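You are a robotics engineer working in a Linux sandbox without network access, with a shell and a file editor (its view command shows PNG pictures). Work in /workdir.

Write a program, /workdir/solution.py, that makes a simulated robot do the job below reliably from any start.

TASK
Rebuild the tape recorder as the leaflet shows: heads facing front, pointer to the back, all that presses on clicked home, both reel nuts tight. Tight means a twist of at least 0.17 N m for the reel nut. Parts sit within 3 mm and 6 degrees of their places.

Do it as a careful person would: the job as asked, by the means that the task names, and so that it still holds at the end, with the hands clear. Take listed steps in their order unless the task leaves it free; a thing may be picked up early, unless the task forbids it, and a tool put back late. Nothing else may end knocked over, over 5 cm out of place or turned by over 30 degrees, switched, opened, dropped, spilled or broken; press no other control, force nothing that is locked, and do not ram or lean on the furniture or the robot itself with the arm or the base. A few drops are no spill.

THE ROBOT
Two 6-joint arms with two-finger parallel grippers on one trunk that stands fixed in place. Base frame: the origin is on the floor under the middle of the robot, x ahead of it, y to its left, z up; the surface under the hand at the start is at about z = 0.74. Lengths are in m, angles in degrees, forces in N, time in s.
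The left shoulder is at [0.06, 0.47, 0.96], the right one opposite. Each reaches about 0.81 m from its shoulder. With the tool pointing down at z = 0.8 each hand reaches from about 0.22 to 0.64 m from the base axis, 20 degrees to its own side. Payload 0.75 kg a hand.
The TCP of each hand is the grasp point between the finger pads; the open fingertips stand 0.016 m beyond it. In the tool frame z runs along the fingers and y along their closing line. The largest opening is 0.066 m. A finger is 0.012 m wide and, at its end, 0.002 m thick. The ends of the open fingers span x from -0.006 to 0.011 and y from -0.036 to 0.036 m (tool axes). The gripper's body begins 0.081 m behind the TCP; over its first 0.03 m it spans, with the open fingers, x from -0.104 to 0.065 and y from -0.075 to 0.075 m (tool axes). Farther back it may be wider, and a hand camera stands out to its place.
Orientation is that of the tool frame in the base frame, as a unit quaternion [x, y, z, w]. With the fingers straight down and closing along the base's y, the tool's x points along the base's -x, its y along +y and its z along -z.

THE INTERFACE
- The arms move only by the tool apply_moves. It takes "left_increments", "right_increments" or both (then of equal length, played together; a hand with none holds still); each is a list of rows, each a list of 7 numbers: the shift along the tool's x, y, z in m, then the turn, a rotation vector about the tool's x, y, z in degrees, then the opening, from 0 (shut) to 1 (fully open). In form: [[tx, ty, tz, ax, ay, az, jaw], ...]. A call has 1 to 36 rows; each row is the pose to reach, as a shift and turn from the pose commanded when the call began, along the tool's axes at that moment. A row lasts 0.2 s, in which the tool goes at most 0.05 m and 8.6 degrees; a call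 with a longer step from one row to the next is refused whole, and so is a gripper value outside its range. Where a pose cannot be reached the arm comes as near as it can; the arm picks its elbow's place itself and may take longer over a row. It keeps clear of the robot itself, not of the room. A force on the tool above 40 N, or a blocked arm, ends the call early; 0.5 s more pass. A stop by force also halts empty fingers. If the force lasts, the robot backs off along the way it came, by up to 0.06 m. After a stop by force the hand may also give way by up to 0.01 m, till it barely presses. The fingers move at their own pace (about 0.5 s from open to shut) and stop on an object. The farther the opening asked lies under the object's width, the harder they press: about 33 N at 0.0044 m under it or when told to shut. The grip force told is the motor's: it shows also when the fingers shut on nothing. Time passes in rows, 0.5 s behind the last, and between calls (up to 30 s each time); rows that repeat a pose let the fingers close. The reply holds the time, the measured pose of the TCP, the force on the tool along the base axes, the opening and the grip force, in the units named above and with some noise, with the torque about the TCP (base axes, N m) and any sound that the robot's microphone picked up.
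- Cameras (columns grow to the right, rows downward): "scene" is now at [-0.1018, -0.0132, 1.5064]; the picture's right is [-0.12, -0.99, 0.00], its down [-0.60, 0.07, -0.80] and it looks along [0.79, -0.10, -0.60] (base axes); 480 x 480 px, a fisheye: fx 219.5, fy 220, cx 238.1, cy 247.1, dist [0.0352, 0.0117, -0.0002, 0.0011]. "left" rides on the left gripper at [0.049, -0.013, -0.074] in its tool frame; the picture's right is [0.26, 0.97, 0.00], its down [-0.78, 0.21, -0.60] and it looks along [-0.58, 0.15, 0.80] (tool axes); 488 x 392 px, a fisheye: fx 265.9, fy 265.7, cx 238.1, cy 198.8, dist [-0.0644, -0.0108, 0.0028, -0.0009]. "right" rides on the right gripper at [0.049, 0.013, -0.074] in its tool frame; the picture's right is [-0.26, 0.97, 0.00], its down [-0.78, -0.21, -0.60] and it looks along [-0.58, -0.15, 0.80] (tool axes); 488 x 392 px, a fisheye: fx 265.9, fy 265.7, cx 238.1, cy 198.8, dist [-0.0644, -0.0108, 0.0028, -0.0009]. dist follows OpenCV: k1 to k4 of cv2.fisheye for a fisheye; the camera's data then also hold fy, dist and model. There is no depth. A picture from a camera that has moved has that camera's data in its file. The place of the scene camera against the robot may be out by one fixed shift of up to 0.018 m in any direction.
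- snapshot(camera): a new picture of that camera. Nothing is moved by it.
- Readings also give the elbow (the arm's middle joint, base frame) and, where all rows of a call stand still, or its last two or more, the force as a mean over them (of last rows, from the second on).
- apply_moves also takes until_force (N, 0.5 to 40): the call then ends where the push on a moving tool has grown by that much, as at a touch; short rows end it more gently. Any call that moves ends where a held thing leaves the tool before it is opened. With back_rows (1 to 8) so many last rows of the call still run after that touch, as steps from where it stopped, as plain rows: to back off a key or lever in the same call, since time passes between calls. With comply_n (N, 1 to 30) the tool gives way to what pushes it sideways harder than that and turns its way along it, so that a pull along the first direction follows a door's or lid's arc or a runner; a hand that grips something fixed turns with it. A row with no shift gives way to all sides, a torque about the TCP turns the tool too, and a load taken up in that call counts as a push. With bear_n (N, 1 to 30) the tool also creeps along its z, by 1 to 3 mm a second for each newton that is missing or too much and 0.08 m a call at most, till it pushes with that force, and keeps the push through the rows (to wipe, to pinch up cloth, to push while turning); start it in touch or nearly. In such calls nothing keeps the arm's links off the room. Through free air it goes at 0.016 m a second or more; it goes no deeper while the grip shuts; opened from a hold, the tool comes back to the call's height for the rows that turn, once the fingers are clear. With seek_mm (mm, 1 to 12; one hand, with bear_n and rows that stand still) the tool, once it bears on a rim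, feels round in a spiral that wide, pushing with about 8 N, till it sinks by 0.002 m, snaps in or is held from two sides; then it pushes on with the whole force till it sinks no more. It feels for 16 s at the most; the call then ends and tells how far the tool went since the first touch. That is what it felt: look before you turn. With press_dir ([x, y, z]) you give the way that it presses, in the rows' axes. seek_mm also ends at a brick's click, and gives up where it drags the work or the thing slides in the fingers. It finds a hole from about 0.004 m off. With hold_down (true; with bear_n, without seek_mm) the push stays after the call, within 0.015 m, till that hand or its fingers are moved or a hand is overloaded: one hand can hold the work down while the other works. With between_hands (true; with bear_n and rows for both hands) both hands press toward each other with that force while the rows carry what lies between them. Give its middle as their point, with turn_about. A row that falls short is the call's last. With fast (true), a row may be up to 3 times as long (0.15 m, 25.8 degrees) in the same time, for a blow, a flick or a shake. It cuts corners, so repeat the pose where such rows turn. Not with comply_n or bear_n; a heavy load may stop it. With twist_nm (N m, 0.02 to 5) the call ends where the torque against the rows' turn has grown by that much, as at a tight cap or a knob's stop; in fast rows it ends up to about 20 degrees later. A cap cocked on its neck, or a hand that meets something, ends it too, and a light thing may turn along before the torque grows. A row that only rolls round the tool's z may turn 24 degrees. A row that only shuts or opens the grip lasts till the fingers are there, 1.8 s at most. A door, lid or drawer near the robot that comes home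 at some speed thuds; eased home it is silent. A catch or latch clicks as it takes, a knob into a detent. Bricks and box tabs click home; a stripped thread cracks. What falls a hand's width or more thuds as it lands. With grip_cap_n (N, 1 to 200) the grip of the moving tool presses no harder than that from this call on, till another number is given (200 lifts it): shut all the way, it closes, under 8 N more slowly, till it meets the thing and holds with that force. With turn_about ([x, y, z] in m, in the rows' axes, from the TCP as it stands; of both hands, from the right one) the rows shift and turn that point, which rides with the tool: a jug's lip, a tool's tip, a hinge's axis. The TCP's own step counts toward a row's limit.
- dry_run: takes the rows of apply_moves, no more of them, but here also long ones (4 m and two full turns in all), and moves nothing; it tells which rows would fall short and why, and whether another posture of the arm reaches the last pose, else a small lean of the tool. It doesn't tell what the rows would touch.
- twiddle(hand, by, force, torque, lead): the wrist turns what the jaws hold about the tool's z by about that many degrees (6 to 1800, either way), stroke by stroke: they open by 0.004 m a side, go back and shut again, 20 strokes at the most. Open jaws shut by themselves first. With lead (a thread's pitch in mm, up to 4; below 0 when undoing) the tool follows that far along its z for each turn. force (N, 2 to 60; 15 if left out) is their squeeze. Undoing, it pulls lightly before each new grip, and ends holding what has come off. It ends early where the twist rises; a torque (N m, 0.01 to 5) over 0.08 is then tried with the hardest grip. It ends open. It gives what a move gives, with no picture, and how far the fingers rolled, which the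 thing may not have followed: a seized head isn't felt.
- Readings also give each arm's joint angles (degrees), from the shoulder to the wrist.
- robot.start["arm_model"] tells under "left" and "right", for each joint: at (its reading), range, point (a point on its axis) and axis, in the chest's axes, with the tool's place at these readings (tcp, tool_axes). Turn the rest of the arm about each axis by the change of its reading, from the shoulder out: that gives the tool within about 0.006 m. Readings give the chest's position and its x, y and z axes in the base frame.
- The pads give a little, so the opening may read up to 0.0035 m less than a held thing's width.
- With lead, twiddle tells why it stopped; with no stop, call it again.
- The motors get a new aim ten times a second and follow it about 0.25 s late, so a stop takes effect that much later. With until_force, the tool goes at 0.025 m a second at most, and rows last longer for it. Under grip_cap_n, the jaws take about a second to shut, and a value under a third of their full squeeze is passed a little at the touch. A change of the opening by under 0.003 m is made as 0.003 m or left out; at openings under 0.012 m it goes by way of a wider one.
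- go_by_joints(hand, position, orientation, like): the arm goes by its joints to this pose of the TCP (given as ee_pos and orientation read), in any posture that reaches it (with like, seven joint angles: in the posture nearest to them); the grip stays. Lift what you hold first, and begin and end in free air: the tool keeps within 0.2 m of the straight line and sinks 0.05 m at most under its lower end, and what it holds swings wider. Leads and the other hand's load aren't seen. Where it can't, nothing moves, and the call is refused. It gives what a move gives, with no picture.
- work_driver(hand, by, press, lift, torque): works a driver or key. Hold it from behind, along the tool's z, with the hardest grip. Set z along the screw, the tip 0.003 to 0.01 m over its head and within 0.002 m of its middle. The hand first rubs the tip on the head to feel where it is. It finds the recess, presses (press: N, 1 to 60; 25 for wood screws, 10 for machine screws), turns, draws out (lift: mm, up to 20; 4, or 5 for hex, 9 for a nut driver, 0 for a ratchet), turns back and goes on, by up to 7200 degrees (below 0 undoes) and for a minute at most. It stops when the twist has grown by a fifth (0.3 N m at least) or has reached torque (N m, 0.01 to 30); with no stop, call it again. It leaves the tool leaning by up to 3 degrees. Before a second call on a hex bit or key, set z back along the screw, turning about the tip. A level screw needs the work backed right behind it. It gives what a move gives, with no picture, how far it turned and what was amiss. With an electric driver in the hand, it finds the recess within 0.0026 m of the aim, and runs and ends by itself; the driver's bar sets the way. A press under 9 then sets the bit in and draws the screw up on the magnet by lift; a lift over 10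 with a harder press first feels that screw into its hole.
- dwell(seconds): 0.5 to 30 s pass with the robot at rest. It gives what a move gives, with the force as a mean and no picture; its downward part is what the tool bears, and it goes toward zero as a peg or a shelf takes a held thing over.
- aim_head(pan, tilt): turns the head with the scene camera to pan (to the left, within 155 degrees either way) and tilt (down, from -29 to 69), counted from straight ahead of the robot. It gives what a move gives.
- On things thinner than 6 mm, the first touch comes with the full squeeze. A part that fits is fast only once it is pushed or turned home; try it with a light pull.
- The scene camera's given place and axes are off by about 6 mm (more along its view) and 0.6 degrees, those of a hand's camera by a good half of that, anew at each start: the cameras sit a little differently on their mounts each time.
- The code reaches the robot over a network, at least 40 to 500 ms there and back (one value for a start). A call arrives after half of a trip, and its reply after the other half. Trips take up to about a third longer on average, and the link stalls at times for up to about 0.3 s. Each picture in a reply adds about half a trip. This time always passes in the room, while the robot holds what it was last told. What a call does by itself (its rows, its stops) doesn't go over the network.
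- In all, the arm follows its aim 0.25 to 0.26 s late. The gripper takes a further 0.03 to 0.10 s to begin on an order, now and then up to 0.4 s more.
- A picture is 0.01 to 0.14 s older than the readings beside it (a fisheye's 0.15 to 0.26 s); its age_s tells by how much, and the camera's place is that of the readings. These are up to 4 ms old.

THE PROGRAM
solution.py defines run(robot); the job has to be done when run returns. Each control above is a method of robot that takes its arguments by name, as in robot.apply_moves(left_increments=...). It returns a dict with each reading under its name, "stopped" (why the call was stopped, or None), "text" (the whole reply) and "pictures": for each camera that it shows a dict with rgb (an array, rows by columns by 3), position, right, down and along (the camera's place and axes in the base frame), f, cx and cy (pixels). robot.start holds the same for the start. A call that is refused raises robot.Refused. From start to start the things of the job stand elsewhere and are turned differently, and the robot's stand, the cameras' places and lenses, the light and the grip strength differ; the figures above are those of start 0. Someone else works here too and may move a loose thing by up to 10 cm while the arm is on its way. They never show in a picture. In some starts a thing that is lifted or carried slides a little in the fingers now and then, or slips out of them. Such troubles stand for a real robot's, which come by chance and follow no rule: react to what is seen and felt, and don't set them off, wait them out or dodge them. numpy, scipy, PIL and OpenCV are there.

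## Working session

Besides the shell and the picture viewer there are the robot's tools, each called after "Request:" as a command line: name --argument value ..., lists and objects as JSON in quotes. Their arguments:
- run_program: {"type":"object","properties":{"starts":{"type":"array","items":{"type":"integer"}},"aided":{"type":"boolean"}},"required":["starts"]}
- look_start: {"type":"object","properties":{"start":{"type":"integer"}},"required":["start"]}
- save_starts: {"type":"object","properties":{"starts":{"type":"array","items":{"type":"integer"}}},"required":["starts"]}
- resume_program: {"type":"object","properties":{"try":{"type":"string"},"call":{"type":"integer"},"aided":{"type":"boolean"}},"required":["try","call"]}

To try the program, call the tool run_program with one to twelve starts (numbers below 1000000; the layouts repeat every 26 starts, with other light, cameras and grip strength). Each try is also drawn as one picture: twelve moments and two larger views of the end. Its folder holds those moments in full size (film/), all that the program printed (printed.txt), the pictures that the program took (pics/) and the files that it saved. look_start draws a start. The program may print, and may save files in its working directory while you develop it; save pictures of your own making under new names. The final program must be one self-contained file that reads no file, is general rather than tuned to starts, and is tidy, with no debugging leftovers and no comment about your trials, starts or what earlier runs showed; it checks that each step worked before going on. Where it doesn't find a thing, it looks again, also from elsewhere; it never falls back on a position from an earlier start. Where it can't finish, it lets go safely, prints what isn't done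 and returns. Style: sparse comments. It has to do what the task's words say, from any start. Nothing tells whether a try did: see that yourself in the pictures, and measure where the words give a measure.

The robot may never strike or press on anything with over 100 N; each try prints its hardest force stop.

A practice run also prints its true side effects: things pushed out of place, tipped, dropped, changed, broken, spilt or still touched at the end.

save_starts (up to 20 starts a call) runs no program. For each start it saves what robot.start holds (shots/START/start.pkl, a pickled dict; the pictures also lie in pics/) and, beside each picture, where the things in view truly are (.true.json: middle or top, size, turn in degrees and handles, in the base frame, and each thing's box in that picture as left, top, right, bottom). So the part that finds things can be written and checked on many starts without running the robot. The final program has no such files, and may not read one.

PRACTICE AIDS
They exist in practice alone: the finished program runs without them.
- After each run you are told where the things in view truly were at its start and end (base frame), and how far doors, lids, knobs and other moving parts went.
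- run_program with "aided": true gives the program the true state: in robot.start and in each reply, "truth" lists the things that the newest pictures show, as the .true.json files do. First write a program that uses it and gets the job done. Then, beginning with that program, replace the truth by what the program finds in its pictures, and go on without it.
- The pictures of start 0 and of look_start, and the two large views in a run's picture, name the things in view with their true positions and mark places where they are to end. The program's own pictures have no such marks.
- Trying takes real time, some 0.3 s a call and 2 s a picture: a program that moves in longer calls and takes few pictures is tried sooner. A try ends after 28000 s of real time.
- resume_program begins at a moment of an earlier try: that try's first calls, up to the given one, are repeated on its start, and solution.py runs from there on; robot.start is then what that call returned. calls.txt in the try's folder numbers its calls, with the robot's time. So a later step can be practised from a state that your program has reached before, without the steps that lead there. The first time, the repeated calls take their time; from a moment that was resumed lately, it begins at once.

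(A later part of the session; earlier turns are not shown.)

```bash
cd /workdir; cat src/work.py
```

```text
# ---------------------------------------------------------------- picking and fitting

def edge_share(edges):
    return sum(e.support() for e in edges) / max(sum(e.weight.sum() for e in edges), 8)


class Hold:
    """A part in a hand; `grip` is the tool's pose in the part's frame."""

    def __init__(self, arm, part, grip):
        self.arm, self.part, self.grip = arm, part, grip

    @property
    def T(self):
        return self.arm.tool @ inv(self.grip)

    @property
    def outline(self):
        ends = np.vstack([s.points[s.ends] for s in BULKS[self.part.kind]])
        points = ends[:, 0] + (ends[:, 1] - ends[:, 0]) * np.linspace(0, 1, 7)[:, None, None]
        return apply(inv(self.grip), points.reshape(-1, 3))

    def tool(self, frame, height=0.0, offset=(0, 0)):
        """The tool pose that has the part over a frame."""
        return shifted(frame, [*offset, height]) @ self.grip

    def offset(self, frame):
        return self.T[:3, 3] - frame[:3, 3]

    def refit(self, view, others):
        """See how the part sits in the fingers; it may have slid."""
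        fits = []
        for shift, twist, reach, handicap in (((0.7, 0.15, 0.35), (0.4, 0.8, 0.6), 7, 0), ((3, 0.3, 2), (1.5, 5, 2), 16, 0.12)):
            T, edges = fit_part([view], self.part.kind, self.T, spring(shift, twist, self.arm.tool[:3, :3]), others, reach)
            fits.append((edge_share(edges) - handicap, T))
        share, T = max(fits, key=lambda f: f[0])
        tell_refit(self, fits)  #D
        if share > 0.4:
            self.grip = inv(T) @ self.arm.tool


class Fitter(Cell):
    """Takes the parts to their seats."""

    def __init__(self, robot):
        super().__init__(robot)
        self.hold, self.dice = None, np.random.default_rng(0)

    def surroundings(self, part):
        return [(BENCH, np.eye(4))] + self.things(part)

    def sighted(self, part, view, stiffness, reach):
        """Fit a part to a view; None if it isn't there."""
        T, edges = fit_part([view], part.kind, part.T, stiffness, self.surroundings(part), reach)
        tell_part('sighted %.2f %s' % (edge_share(edges), gap(part.T, T) / U6), part.kind, T)  #D
        return T if edge_share(edges) > 0.35 else None

    def pick(self, part, arm, grasp, width, slack):
        grip = inv(part.T) @ grasp
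        self.travel(arm, shifted(grasp, Z * 0.035))
        view = self.look(arm)
        play = 0.02 if part.level else 1.0
        spin = 0.02 if part.kind in ROUND and part.kind != 'knob' and abs(part.T[2, 2]) > 0.9 else 3
        T = self.sighted(part, view, spring((2, 2, 0.5 * play), (play, play, spin)), 10)
        if T is None:
            part.inspected = False
            raise Trouble('the %s is not where it was' % part.kind)
        part.put(T)
        grasp = T @ grip
        arm.go(shifted(grasp, Z * 0.018), jaw=min((width + slack) / JAW, 1), rest=2)
        arm.settle(shifted(grasp, Z * 0.018), 0.0012, 2)
        arm.go(grasp, 0.008, free=False)
        if np.linalg.norm(gap(grasp, arm.tool)[:3]) < 0.004:
            arm.settle(grasp, 0.0015, 2, free=False)
        part.inspected = False
        miss = gap(grasp, arm.tool)[:3]
        tell(arm, 'at the grasp %s' % (miss / MM))  #D
        if np.linalg.norm(miss) > 0.0035:
            raise Trouble('the fingers did not get round the %s' % part.kind)
        arm.grip(0)
        tell(arm, 'shut')  #D
        if not -0.005 < arm.opening - width < 0.003:
            raise Trouble('the fingers did not get hold of the %s' % part.kind)
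        arm.width = arm.opening
        d = gap(pose(PAD), inv(grasp) @ arm.tool @ pose(PAD)) * [1, 0, 1, 0, 1, 0]
        self.hold = hold = Hold(arm, part, grip @ nudged(pose(PAD), d) @ pose(-PAD))
        arm.go(shifted(arm.tool, Z * 0.016), 0.006, free=False, rest=0)
        arm.go(shifted(arm.tool, Z * 0.016))
        hold.refit(self.look(arm, hold), self.surroundings(part))

    def let_go(self):
        hold, self.hold = self.hold, None
        arm = hold.arm
        arm.follow([arm.q], free=False)
        hold.part.put(hold.T)
        arm.grip(arm.opening + DROP_GAP)
        tell(arm, 'let go')  #D
        arm.go(shifted(arm.tool, Z * 0.02), 0.007, free=False, rest=0)
        self.rise(arm, 0.015)

    def rise(self, arm, height, **options):
        path = arm.line(shifted(arm.tool, Z * height), 0.01)
        path = path[~np.isnan(path).any(1)]
        if len(path):
            arm.follow(path, **options)

    def set_down(self, frame):
        hold = self.hold
        self.travel(hold.arm, hold.tool(frame, 0.02), hold=hold)
        hold.refit(self.look(hold.arm, hold), self.surroundings(hold.part))
        hold.arm.go(hold.tool(frame, -0.001), 0.006, free=False, rest=2)
        tell(hold.arm, 'set down %s' % (hold.offset(frame) / MM))  #D
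        self.let_go()

    def peck(self, frame, entry, tries):
        """Dip the part toward its seat here and there until it sinks onto its post."""
        hold, arm = self.hold, self.hold.arm
        grid = np.stack(np.meshgrid(*[np.linspace(-0.003, 0.003, 31)] * 2), -1).reshape(-1, 2)
        belief = np.exp(-0.5 * (grid ** 2).sum(1) / 0.0009 ** 2)
        near = np.exp(-0.5 * ((grid[:, None] - grid) ** 2).sum(-1) / 0.0006 ** 2)
        lag = np.zeros(2)
        for _ in range(tries):
            aim, here = grid[(near @ belief).argmax()], hold.offset(frame)[:2]
            way = [(here, 3), (aim - lag, 3), (aim - lag, 2.5)] + [(aim - lag, z) for z in (1, -1, -3, -5.5)]
            arm.follow(arm.joints([nudged(hold.tool(frame, entry + z * MM, p), -arm.drift) for p, z in way]), free=False)
            landed = hold.offset(frame)
            tell(arm, 'peck %s aim %s landed %s' % (hold.part.kind, aim / MM, (landed - Z * entry) / MM))  #D
            if landed[2] < entry - 0.0028:
                return True
            lag += 0.3 * (landed[:2] - aim)
            belief *= 1 - 0.9 * np.exp(-0.5 * ((grid - landed[:2]) ** 2).sum(1) / 0.0005 ** 2)
        return False

    def seek(self, frame, entry):
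        hold, arm = self.hold, self.hold.arm
        arm.go(hold.tool(frame, entry + 0.003), free=False)
        arm.settle(hold.tool(frame, entry + 0.002), 0.0008, 2)
        arm.send([arm.aim] * 3, [0] * 3, bear_n=8, seek_mm=3, press_dir=list(-arm.aim[2, :3]))
        tell(arm, 'seek %s' % ((hold.offset(frame) - Z * entry) / MM))  #D
        return hold.offset(frame)[2] < entry - 0.0028

    def engage(self, frame, entry):
        """Bring the held part onto its post."""
        hold, arm = self.hold, self.hold.arm
        self.travel(arm, hold.tool(frame, entry + 0.012), hold=hold)
        for attempt in range(5):
            hold.refit(self.look(arm, hold), self.surroundings(hold.part))
            tell_part('over', hold.part.kind, hold.T)  #D
            arm.settle(hold.tool(frame, entry + 0.004), 0.001, 3)
            if self.seek(frame, entry) if attempt % 2 else self.peck(frame, entry, 8):
                return
            arm.go(shifted(arm.tool, Z * 0.012), 0.006, free=False)
            arm.settle(hold.tool(frame, entry + 0.012), 0.001, 3)
        raise Trouble('the %s does not go onto its post' % hold.part.kind)

    def push(self, arm, goal, forces):
        """Push down ever harder until something clicks."""
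        for force in forces:
            if arm.sounds.count('snap'):
                break
            done = arm.follow(arm.line(goal), push=-Z * force, free=False, rest=2)
            tell(arm, 'push %d %s' % (force, gap(goal, arm.tool)[:3] / MM))  #D
            if not done:
                break
        return 'snap' in arm.sounds

    def thumb(self, part):
        """Press a part home with the fingertips."""
        opening = 0.024 if part.kind == 'platform' else 0.0
        top = apply(part.T, MIDDLES[part.kind] * [1, 1, 2])
        tips = [4.3 * MM, 0, 0.016] - np.outer(np.sign(FACINGS[:, 2, 0].round(2)) * 4.9 * MM, X)
        tools, relief = touching(top, tips), self.relief()
        lean = (np.arccos(-tools[:, 2, 2].clip(-1, 1)) / (35 * DEG)) ** 2
        cost = np.array([posture_cost(arm, tools) + room_cost(relief, raised(tools, 0.001), opening) + lean + 0.5 * arm.parked
                         + 0.3 * np.nan_to_num(np.abs(arm.joints(tools) - arm.q)).max(1) for arm in self.arms])
        if not np.isfinite(cost.min()):
            raise Trouble('no hand can press on the %s' % part.kind)
        a, k = np.unravel_index(cost.argmin(), cost.shape)
        arm, tool = self.arms[a], tools[k]
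        self.travel(arm, shifted(tool, Z * 0.025))
        self.look(arm)
        arm.go(shifted(tool, Z * 0.02), jaw=opening / JAW, rest=3)
        arm.settle(shifted(tool, Z * 0.005), 0.001, 3)
        clicked = self.push(arm, tool, (6, 14, 20, 25))
        arm.follow([arm.q], free=False)
        self.rise(arm, 0.03, free=False)
        return arm, clicked

    def mount(self, frame, entry, clicks):
        hold, arm, part = self.hold, self.hold.arm, self.hold.part
        arm.sounds.clear()
        self.engage(frame, entry)
        axis = hold.offset(frame)[:2]
        arm.go(hold.tool(frame, -0.001, axis), 0.005, free=False)
        tell(arm, 'down %s' % (hold.offset(frame) / MM))  #D
        clicked = clicks and self.push(arm, hold.tool(frame, -0.002, axis), (8, 13, 18))
        if not clicks and hold.offset(frame)[2] > 0.002:
            self.push(arm, hold.tool(frame, -0.002, axis), (6,))
        self.let_go()
        self.check_seat(arm, part, frame)
        if clicks and not clicked:
            arm, clicked = self.thumb(part)
            self.check_seat(arm, part, frame)
        tell(arm, 'MOUNTED %s clicked %s' % (part.kind, clicked))  #D

    def check_seat(self, arm, part, frame):
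        part.put(frame)
        arm.grip(JAW)
        spin = 0.02 if part.kind in ROUND and part.kind != 'knob' else 3
        T = self.sighted(part, self.look(arm), spring((1, 1, 0.3), (0.5, 0.5, spin)), 7)
        if T is None or np.linalg.norm(gap(frame, T)[:2]) > 0.0025:
            raise Trouble('the %s is not on its seat' % part.kind)

    def put_aside(self):
        """Leave the held part on a free spot, as it is held."""
        hold = self.hold
        kind, relief = hold.part.kind, self.relief(hold.part)
        frames = np.array([resting(kind, R @ hold.T[:3, :3], p[2] / MM, p, Z)
                           for p in free_spots(kind, relief, self.between) if p[2] < 0.001 for R in spins(24)[:, :3, :3]])
        cost = handling(hold.arm, raised(frames, 0.002), hold.grip[None], np.array([hold.arm.opening]), relief, DROP_GAP)
        self.set_down(frames[cost.argmin()])

    def recover(self):
        """Get the hands empty and off the work."""
        if self.hold and self.hold.arm.width:
            try:
                self.put_aside()
            except Trouble:
                pass
        if self.hold:
            part, p = self.hold.part, self.hold.T[:3, 3]
            part.put(pose([*p[:2], self.relief(part).height(p, 0)]))
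            self.hold = None
        for arm in self.arms:
            if not arm.parked:
                if arm.jaw == 0:
                    arm.grip(arm.opening + DROP_GAP)
                self.rise(arm, 0.03, free=False)

    def fit(self, kind, seats, entry, clicks):
        """Bring one part of this kind to one of the seats; gives that seat."""
        troubles = 0
        for _ in range(14):
            try:
                part = self.choose(kind)
                arm, grasp, release, width, final, slack = plan_move(
                    self.arms, part, seats, self.relief(), self.between, lambda shape: self.dice.random(shape) * 0.4 * troubles)
                frame = release @ inv(grasp) @ part.T
                self.pick(part, arm, grasp, width, slack)
                if not final:
                    self.set_down(frame)
                    continue
                self.mount(frame, entry * MM, clicks)
                self.loose.remove(part)
                self.fitted.append(part)
                self.wanted.remove(kind)
                return min(range(len(seats)), key=lambda i: np.linalg.norm(seats[i][:3, 3] - frame[:3, 3]))
            except Trouble as trouble:
                print('Trying again: %s.' % trouble)
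                troubles += 1
                self.recover()
        raise Lost('the %s could not be fitted' % kind)
```

```bash
cd /workdir; cat src/cell.py src/arm.py
```

```text
# ---------------------------------------------------------------- looking and moving about

HAND_POINTS = np.vstack([both_sides(TIP_POINTS, JAW), both_sides(SHANK_POINTS, JAW), BODY_POINTS])
FACINGS = np.array([facing(h * DEG, a * DEG) for h in range(-180, 180, 15) for a in (-45, -35, -25, -12, 0, 12, 25, 35, 45)])
TOUR = [np.array([x, y * side, 0]) * MM for side in (1, -1) for x, y in (
    (-170, 0), (-180, 150), (-180, 290), (-170, 420), (-40, 400), (110, 380), (130, 230), (-20, 230))]
NOOKS = [np.array(p) * MM for p in ((-50, 70, DECK), (-50, -70, DECK), (50, 70, DECK), (50, -70, DECK),
                                    (160, 110, 0), (160, -110, 0), (0, 500, 0), (0, -500, 0))]
HOLDERS = [np.array([*p, 16]) * MM for p in STANDS + SLOTS]


def touching(point, tips):
    """Tool poses of all facings that have the tool's points `tips` at a point."""
    tools = np.tile(np.eye(4), (len(FACINGS), 1, 1))
    tools[:, :3, :3] = FACINGS
    tools[:, :3, 3] = point - (FACINGS @ np.asarray(tips)[..., None])[..., 0]
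    return tools


def raised(tools, height):
    return tools + pose(Z * height) - np.eye(4)


class Cell:
    """The two arms and what is known about the bench."""

    def __init__(self, robot):
        bench = find_bench(View(robot.start['pictures']['scene']))
        self.arms, self.between = [Arm(robot, name, bench) for name in ('left', 'right')], -bench[1, 3]
        self.backdrop = [([box(195, 400, -220, 220, TABLE, 320, WHITE, trust=0)], np.eye(4))]
        self.loose, self.fitted = [], []
        self.wanted = [kind for kind, seats, _, _ in STEPS for _ in seats]
        self.last_seen = {}
        for arm in self.arms:
            view = View(robot.start['pictures'][arm.name])
            arm.find_mount(view)
            locate(arm, arm.placed(view))

    def things(self, but=None):
        return self.backdrop + [part.placed for part in self.loose + self.fitted if part is not but]

    def relief(self, but=None):
        return Relief([(BENCH, np.eye(4))] + self.things(but))

    def park(self, arm):
        if not arm.parked:
            goal = arm.base @ pose([0.33, arm.side * 0.45, 0.98], facing(0))
            arm.follow(route(arm, goal, self.relief(), HAND_POINTS, 0.04), jaw=1.0)
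            arm.parked = True

    def travel(self, arm, goal, opening=JAW, hold=None):
        for other in self.arms:
            if other is not arm:
                self.park(other)
        arm.parked = False
        if hold:
            path = route(arm, goal, self.relief(hold.part), np.vstack([HAND_POINTS, hold.outline]), 0.025)
        else:
            path = route(arm, goal, self.relief(), HAND_POINTS, 0.035)
        if not arm.follow(path, jaw=0.0 if hold else opening / JAW) and arm.reply['stopped']:
            raise Trouble('the %s hand was stopped on its way' % arm.name)
        tell(arm, 'travel miss %s' % (gap(goal, arm.tool) / U6))  #D

    def look(self, arm, hold=None):
        """A picture from the hand's camera, located on the bench."""
        view = arm.picture()
        bare = list(view.riders)
        if hold:
            view.riders.append((BULKS[hold.part.kind], inv(hold.grip @ arm.mount)))
        before = view.T  #D
        view.support = locate(arm, view, others=self.things(hold and hold.part))
        view.riders = bare
        noted_view(self, arm, view, before, hold)  #D
        return view

    def look_at(self, p, distance, taken=()):
        """A view of a point from a handy direction that differs from those taken; None if there is none."""
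        relief, options = self.relief(), []
        for arm in self.arms:
            gaze = unit(PAD + X * 0.008 - arm.mount[:3, 3])
            tools, rays = touching(p, arm.mount[:3, 3] + gaze * distance), FACINGS @ gaze
            cost = posture_cost(arm, tools) + room_cost(relief, raised(tools, -0.01), JAW) + 0.5 * arm.parked
            cost += (np.arccos(-rays[:, 2]) / (20 * DEG) - 1.1) ** 2 + 0.3 * np.nan_to_num(np.abs(arm.joints(tools) - arm.q)).max(1)
            cost += 0.5 * unit(rays * [1, 1, 0]) @ unit(p * [1, 0.6, 0])
            cost += 10 * (cast(p + Z * 0.02, -rays, [(BENCH, np.eye(4))] + self.backdrop)[3] >= 0)
            for view in taken:
                cost += 3 * np.exp(-((rays - unit(p - view.T[:3, 3])) ** 2).sum(1) / 0.2)
            options.append((cost.min(), arm, tools[cost.argmin()]))
        cost, arm, tool = min(options, key=lambda o: o[0])
        if np.isfinite(cost):
            self.travel(arm, tool)
            view = self.look(arm)
            return view if view.support else None

    def views(self, points, distance, taken=()):
        views = []
        for p in points:
            near = [v for v in [*taken, *views] if angle(p - v.T[:3, 3], v.T[:3, 2]) < 25 * DEG]
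            views += filter(None, [self.look_at(p, distance, near)])
        return views

    def take_stock(self, views, hints=()):
        """Bring the list of loose parts up to date with these views."""
        sights = [Sight(view, self.backdrop + [part.placed for part in self.fitted]) for view in views]

        def gone(part):
            chosen = [s for s in best_sights(sights, part.middle) if s.shows(part.middle, RADII[part.kind]) > 0.8]
            return chosen and max(s.worth(part.kind, part.T) for s in chosen) < 0.15 * part.evidence

        self.last_seen.update({part.kind: part.middle for part in self.loose if gone(part)})
        kept = [part for part in self.loose if not gone(part)]
        found = find_parts(sights, sorted(set(self.wanted)), kept, hints)
        tell_stock(self, kept, found)  #D
        self.loose = sort_out(kept + found, self.wanted)

    def survey(self):
        views = [self.look_at(p, 0.24) for p in TOUR]
        views = [view for view in views if view]
        if not views:
            raise Trouble('the bench is not in sight')
        self.backdrop = [(LEAFLET, find_leaflet(views))]
        self.take_stock(views, HOLDERS)

    def inspect(self, part):
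        """Find a part anew in close views."""
        views = self.views([part.middle] * 2, 0.165)
        if views:
            self.last_seen[part.kind] = part.middle
            self.loose.remove(part)
            self.take_stock(views, [part.middle])
        for other in self.loose:
            other.inspected |= np.linalg.norm(other.middle - part.middle) < 0.015

    def search(self, kind):
        """Look for a missing kind, first where it was last seen."""
        def missing():
            return all(part.kind != kind for part in self.loose)
        last, taken = self.last_seen.get(kind, NOOKS[4]), []
        points = [last] * 2 + 2 * sorted(TOUR + NOOKS, key=lambda p: np.linalg.norm(p - last))
        for i in range(0, len(points), 2):
            if not missing():
                return
            taken += self.views(points[i:i + 2], 0.22, taken)
            self.take_stock(taken[-3:], HOLDERS * (kind in HEADS + REELS))
        if missing():
            raise Lost('the %s is nowhere to be seen' % kind)

    def choose(self, kind):
        """A loose part of this kind whose place is well known."""
        for _ in range(12):
            self.search(kind)
            part = min((p for p in self.loose if p.kind == kind), key=lambda p: (not p.inspected, p.tilt))
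            if part.inspected:
                return part
            self.inspect(part)
        raise Lost('the %s cannot be made out' % kind)


class Lost(Exception):
    """The job cannot go on."""


# ---------------------------------------------------------------- arms

UPPER_ARM, ELBOW_KINK, FOREARM, HAND = np.hypot(0.3, 0.06), np.arctan2(0.06, 0.3), 0.3, 0.1997
STIFFNESS = np.array([60, 170, 230, 25, 50, 20.0])
JOINT_LOW = np.array([-170, -95, 23, -168, 14, -170]) * DEG
JOINT_HIGH = np.array([170, 68.5, 160, 168, 120, 170]) * DEG


def about_z(a):
    return np.array([[np.cos(a), -np.sin(a), 0], [np.sin(a), np.cos(a), 0], [0, 0, 1]])


def about_y(a):
    return np.array([[np.cos(a), 0, np.sin(a)], [0, 1, 0], [-np.sin(a), 0, np.cos(a)]])


def slopes_of(function, x):
    """How the pose function(x) is nudged by each entry of x."""
    T = function(x)
    return np.stack([gap(T, function(x + 1e-5 * e)) for e in np.eye(len(x))], 1) * 1e5


class Arm:
    """One arm: its readings, its calibration against the bench and the slack of its joints."""

    def __init__(self, robot, name, bench):
        self.robot, self.name, self.side = robot, name, 1 if name == 'left' else -1
        self.shoulder = np.array(robot.start['arm_model'][name]['point'][1]) + robot.start['chest position']
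        self.base = inv(bench)
        # Six joint offsets, then a nudge of the whole arm about its shoulder.
        self.errors = np.zeros(12)
        self.doubt = np.diag(np.r_[np.array([1.5, 1.5, 1.5, 4, 4, 4]) * DEG, np.array([20, 20, 8]) * MM,
                                   np.array([0.3, 0.3, 1.5]) * DEG] ** 2)
        self.drift = np.zeros(6)
        self.jaw, self.width, self.sounds, self.parked = 1.0, 0.0, [], False
        self.read(robot.start)
        self.forget_aim(0.4)
        self.told_mount = inv(self.chain(self.q)) @ View(robot.start['pictures'][name]).T
        self.mount = self.told_mount.copy()

    def chain(self, q, links=False):
        """The tool in the base frame, as the motors tell it."""
        swing = about_z(-self.side * q[0])
        elbow = self.shoulder + swing @ about_y(q[1] + ELBOW_KINK)[:, 2] * UPPER_ARM
        fore = swing @ about_y(q[1] + q[2])
        wrist = elbow + fore[:, 2] * FOREARM
        R = fore @ about_z(-self.side * q[3]) @ about_y(q[4]) @ about_z(-self.side * q[5])
        return (elbow, wrist) if links else pose(wrist + R[:, 2] * HAND, R)

    def stand(self, errors):
        return self.base @ nudged(pose(self.shoulder), errors[6:]) @ pose(-self.shoulder)

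    def place(self, q, errors=None):
        """The tool on the bench at joint readings q."""
        errors = self.errors if errors is None else errors
        return self.stand(errors) @ self.chain(q + errors[:6])

    @property
    def tool(self):
        return nudged(self.place(self.q), self.drift)

    @property
    def gaze(self):
        """The way from the camera to the fingertips, in the tool's axes."""
        return unit(PAD - self.mount[:3, 3])

    def joints(self, tools):
        """Joint readings that put the tool at these poses; nan where they are out of reach."""
        return wrap(self.unchain(inv(self.stand(self.errors)) @ np.asarray(tools)) - self.errors[:6])

    def unchain(self, T):
        R = T[..., :3, :3]
        d = T[..., :3, 3] - R[..., 2] * HAND - self.shoulder
        heading, flat = np.arctan2(d[..., 1], d[..., 0]), np.hypot(d[..., 0], d[..., 1])
        c = ((d * d).sum(-1) - UPPER_ARM ** 2 - FOREARM ** 2) / (2 * UPPER_ARM * FOREARM)
        bend = np.arccos(np.where(np.abs(c) < 1, c, np.nan))
        lift = np.arctan2(flat, d[..., 2]) - np.arctan2(FOREARM * np.sin(bend), UPPER_ARM + FOREARM * np.cos(bend))
        ch, sh, cp, sp = np.cos(heading), np.sin(heading), np.cos(lift + bend), np.sin(lift + bend)
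        M = np.stack([np.stack([ch * cp, sh * cp, -sp], -1), np.stack([-sh, ch, 0 * ch], -1),
                      np.stack([ch * sp, sh * sp, cp], -1)], -2) @ R
        return np.stack([-self.side * heading, lift - ELBOW_KINK, bend + ELBOW_KINK,
                      -self.side * np.arctan2(M[..., 1, 2], M[..., 0, 2]), np.arccos(np.clip(M[..., 2, 2], -1, 1)),
                      -self.side * np.arctan2(M[..., 2, 1], -M[..., 2, 0])], -1)

    def reaches(self, tools, beyond=0.0):
        q = self.joints(tools)
        return ((q > JOINT_LOW - beyond * np.array([0.4, 1, 1, 0.6, 0.8, 0.4])) & (q < JOINT_HIGH + beyond * 0.15)).all(-1)

    def match(self, q, T):
        """Sharpen the rounded joint readings q with the finer tool reading T."""
        J = slopes_of(self.chain, q) * np.repeat([1 / 0.05 / MM, 1 / 0.04 / DEG], 3)[:, None]
        miss = gap(self.chain(q), T) * np.repeat([1 / 0.05 / MM, 1 / 0.04 / DEG], 3)
        return q + np.linalg.solve(J.T @ J + np.eye(6) / (0.3 * DEG) ** 2, J.T @ miss)

    def read(self, reply):
        n = self.name
        T = pose(reply[n + '_ee_pos'], Rotation.from_quat(reply[n + '_orientation']).as_matrix())
        self.q = self.match(np.array(reply[n + '_joint angles'])[[0, 1, 3, 4, 5, 6]] * DEG, T)
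        self.opening, self.squeeze = reply[n + '_opening'], reply[n + '_gripper_force']
        self.force = self.base[:3, :3] @ reply.get(n + '_mean force', reply[n + '_wrist_force'])
        self.torque = self.base[:3, :3] @ reply[n + '_torque']
        self.reply = reply
        self.sounds += [reply['heard']] if reply.get('heard') else []

    def sag(self, q):
        """What the command must add to joint angles q to hold the arm's weight."""
        out = about_z(-self.side * q[0])[:, 0]
        upper, fore, hand = np.diff([self.shoulder, *self.chain(q, True), self.chain(q)[:3, 3]], axis=0) @ out
        return np.array([0, -3.1 * (upper + fore + 0.45 * hand), -1.75 * (fore + 0.45 * hand), 0, -0.8 * hand, 0]) * DEG

    def command(self, q, lead=0, push=np.zeros(3)):
        """The pose to command so that the joints slide to q the way of `lead` and the tool pushes with a force."""
        sag = self.sag(q)
        slack = np.array([0.25, 0.2 - 0.35 * sag[1] / DEG, 0.4, 0.12, 0.08, 0.28]) * DEG
        give = slopes_of(self.chain, q)[:3].T @ (push @ self.base[:3, :3]) / STIFFNESS if push.any() else 0
        return self.chain(q + sag + lead * slack + give)

    def forget_aim(self, doubt=0.5):
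        """The commanded pose isn't told: guess it from the pose."""
        self.aim, self.aim_doubt = self.command(self.q), np.full(6, (doubt * DEG) ** 2)

    def send(self, aims, jaws, **options):
        """Command these tool poses (base frame); steps that are too long are divided."""
        path, last = [], self.aim
        for T, jaw in zip(aims, jaws):
            d = gap(last, T)
            n = int(max(np.linalg.norm(d[:3]) / 0.047, np.linalg.norm(d[3:]) / (8.2 * DEG))) + 1
            path += [(nudged(last, d * (i + 1) / n), jaw) for i in range(n)]
            last = T
        for i in range(0, len(path), 36):
            steps = [(inv(self.aim) @ T, jaw) for T, jaw in path[i:i + 36]]
            rows = [[*S[:3, 3], *(turn_vector(S[:3, :3]) / DEG), jaw] for S, jaw in steps]
            self.read(self.robot.apply_moves(**{self.name + '_increments': np.round(rows, 6).tolist()}, **options))
            self.aim, self.jaw = path[i:i + 36][-1]
            cut = self.reply['stopped'] or 'out of reach' in self.reply['text'] or 'bear_n' in options
            if cut:
                self.forget_aim()
            if self.opening < 0.7 * self.width:
                self.width = 0.0
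                raise Trouble('the part slipped out of the fingers')
            if cut:
                return False
        return True

    def grip(self, opening, **options):
        if opening:
            self.width = 0.0
        self.send([self.aim], [min(opening / JAW, 1.0)], **options)

    def follow(self, path, jaw=None, rest=1, free=True, push=np.zeros(3), **options):
        """Go through these joint readings, leading each joint by its slack."""
        aims, mark, lead = [], self.q.copy(), np.zeros(6)
        for q in path:
            moves = np.abs(q - mark) > 0.08 * DEG
            lead, mark = np.where(moves, np.sign(q - mark), lead), np.where(moves, q, mark)
            aims.append(self.command(q, lead, push))
        aims += aims[-1:] * rest
        before = self.q
        done = self.send(aims, [self.jaw if jaw is None else jaw] * len(aims), **options)
        if done and free:
            miss = path[-1] - self.q
            self.aim_doubt += (0.03 * DEG + 0.004 * np.abs(self.q - before).max()) ** 2
            gain = np.where((lead != 0) | (np.abs(miss) > 0.3 * DEG), self.aim_doubt / (self.aim_doubt + (0.18 * DEG) ** 2), 0)
            self.aim_doubt = self.aim_doubt * (1 - gain) + (gain * np.maximum(np.abs(miss) - 0.35 * DEG, 0) / 2) ** 2
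            self.aim = nudged(self.aim, -slopes_of(self.chain, self.q) @ (gain * miss))
        return done

    def line(self, T, step=0.025):
        """Joint readings along the straight way to T, slowing down toward its end."""
        start = self.tool
        d = gap(start, T)
        n = int(max(np.linalg.norm(d[:3]) / step, np.linalg.norm(d[3:]) / (7 * DEG))) + 1
        parts = np.arange(1, n + 1) / n
        if np.linalg.norm(d[:3]) / n > 0.008:
            parts = np.r_[parts[:-1], 1 - 0.3 / n, 1]
        return self.joints([nudged(nudged(start, d * p), -self.drift) for p in parts])

    def go(self, T, step=0.025, **options):
        path = self.line(T, step)
        if np.isnan(path).any():
            raise Trouble('%s hand cannot reach' % self.name)
        return self.follow(path, **options)

    def settle(self, T, tolerance, tries=4, **options):
        for _ in range(tries):
            if np.linalg.norm(gap(T, self.tool)[:3]) < tolerance:
                break
            self.go(T, **options)

    def picture(self):
        view = View(self.robot.snapshot(camera=self.name)['pictures'][self.name])
        self.q = self.match(self.q, view.T @ inv(self.told_mount))
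        return self.placed(view)

    def placed(self, view):
        view.T = self.tool @ self.mount
        view.riders = [(solids, inv(self.mount) @ T) for solids, T in fingers(self.opening)]
        return view

    def find_mount(self, view):
        """The camera sits a little differently each time: find its place from the fingers' outline."""
        view.T = self.mount
        for reach, widths in ((30, (18, 12)), (20, (10, 7)), (12, (6, 4)), (6, (3, 2)), (4, (1.5, 1))):
            edges = Edges(view, fingers(self.opening), [], reach)
            d, _ = best_nudge([edges], view.T[:3, 3], spring(3, 0.25), -gap(view.T, self.told_mount), widths)
            view.T = nudged(view.T, -d)
        self.mount = view.T

    def expected(self):
        """The camera's pose by the joints, its slopes by the calibration and how sure it is."""
        def camera(errors):
            return self.place(self.q, errors) @ self.mount
        J = slopes_of(camera, self.errors)
        return camera(self.errors), J, J @ self.doubt @ J.T + np.linalg.inv(spring(0.9, 0.22))

    def learn(self, camera, gained):
        """Take in a camera pose fitted under the expected one; `gained` is the picture's share of the stiffness."""
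        guess, J, spread = self.expected()
        gain = self.doubt @ J.T @ np.linalg.inv(spread)
        self.errors = self.errors + gain @ gap(guess, camera)
        self.doubt = self.doubt - gain @ (spread - np.linalg.inv(np.linalg.inv(spread) + gained)) @ gain.T
        self.doubt += np.diag(np.r_[np.full(6, 0.01 * DEG), np.full(3, 0.05 * MM), np.zeros(3)] ** 2)
        self.drift = gap(self.place(self.q), camera @ inv(self.mount))


class Trouble(Exception):
    """A step did not work as planned."""
```

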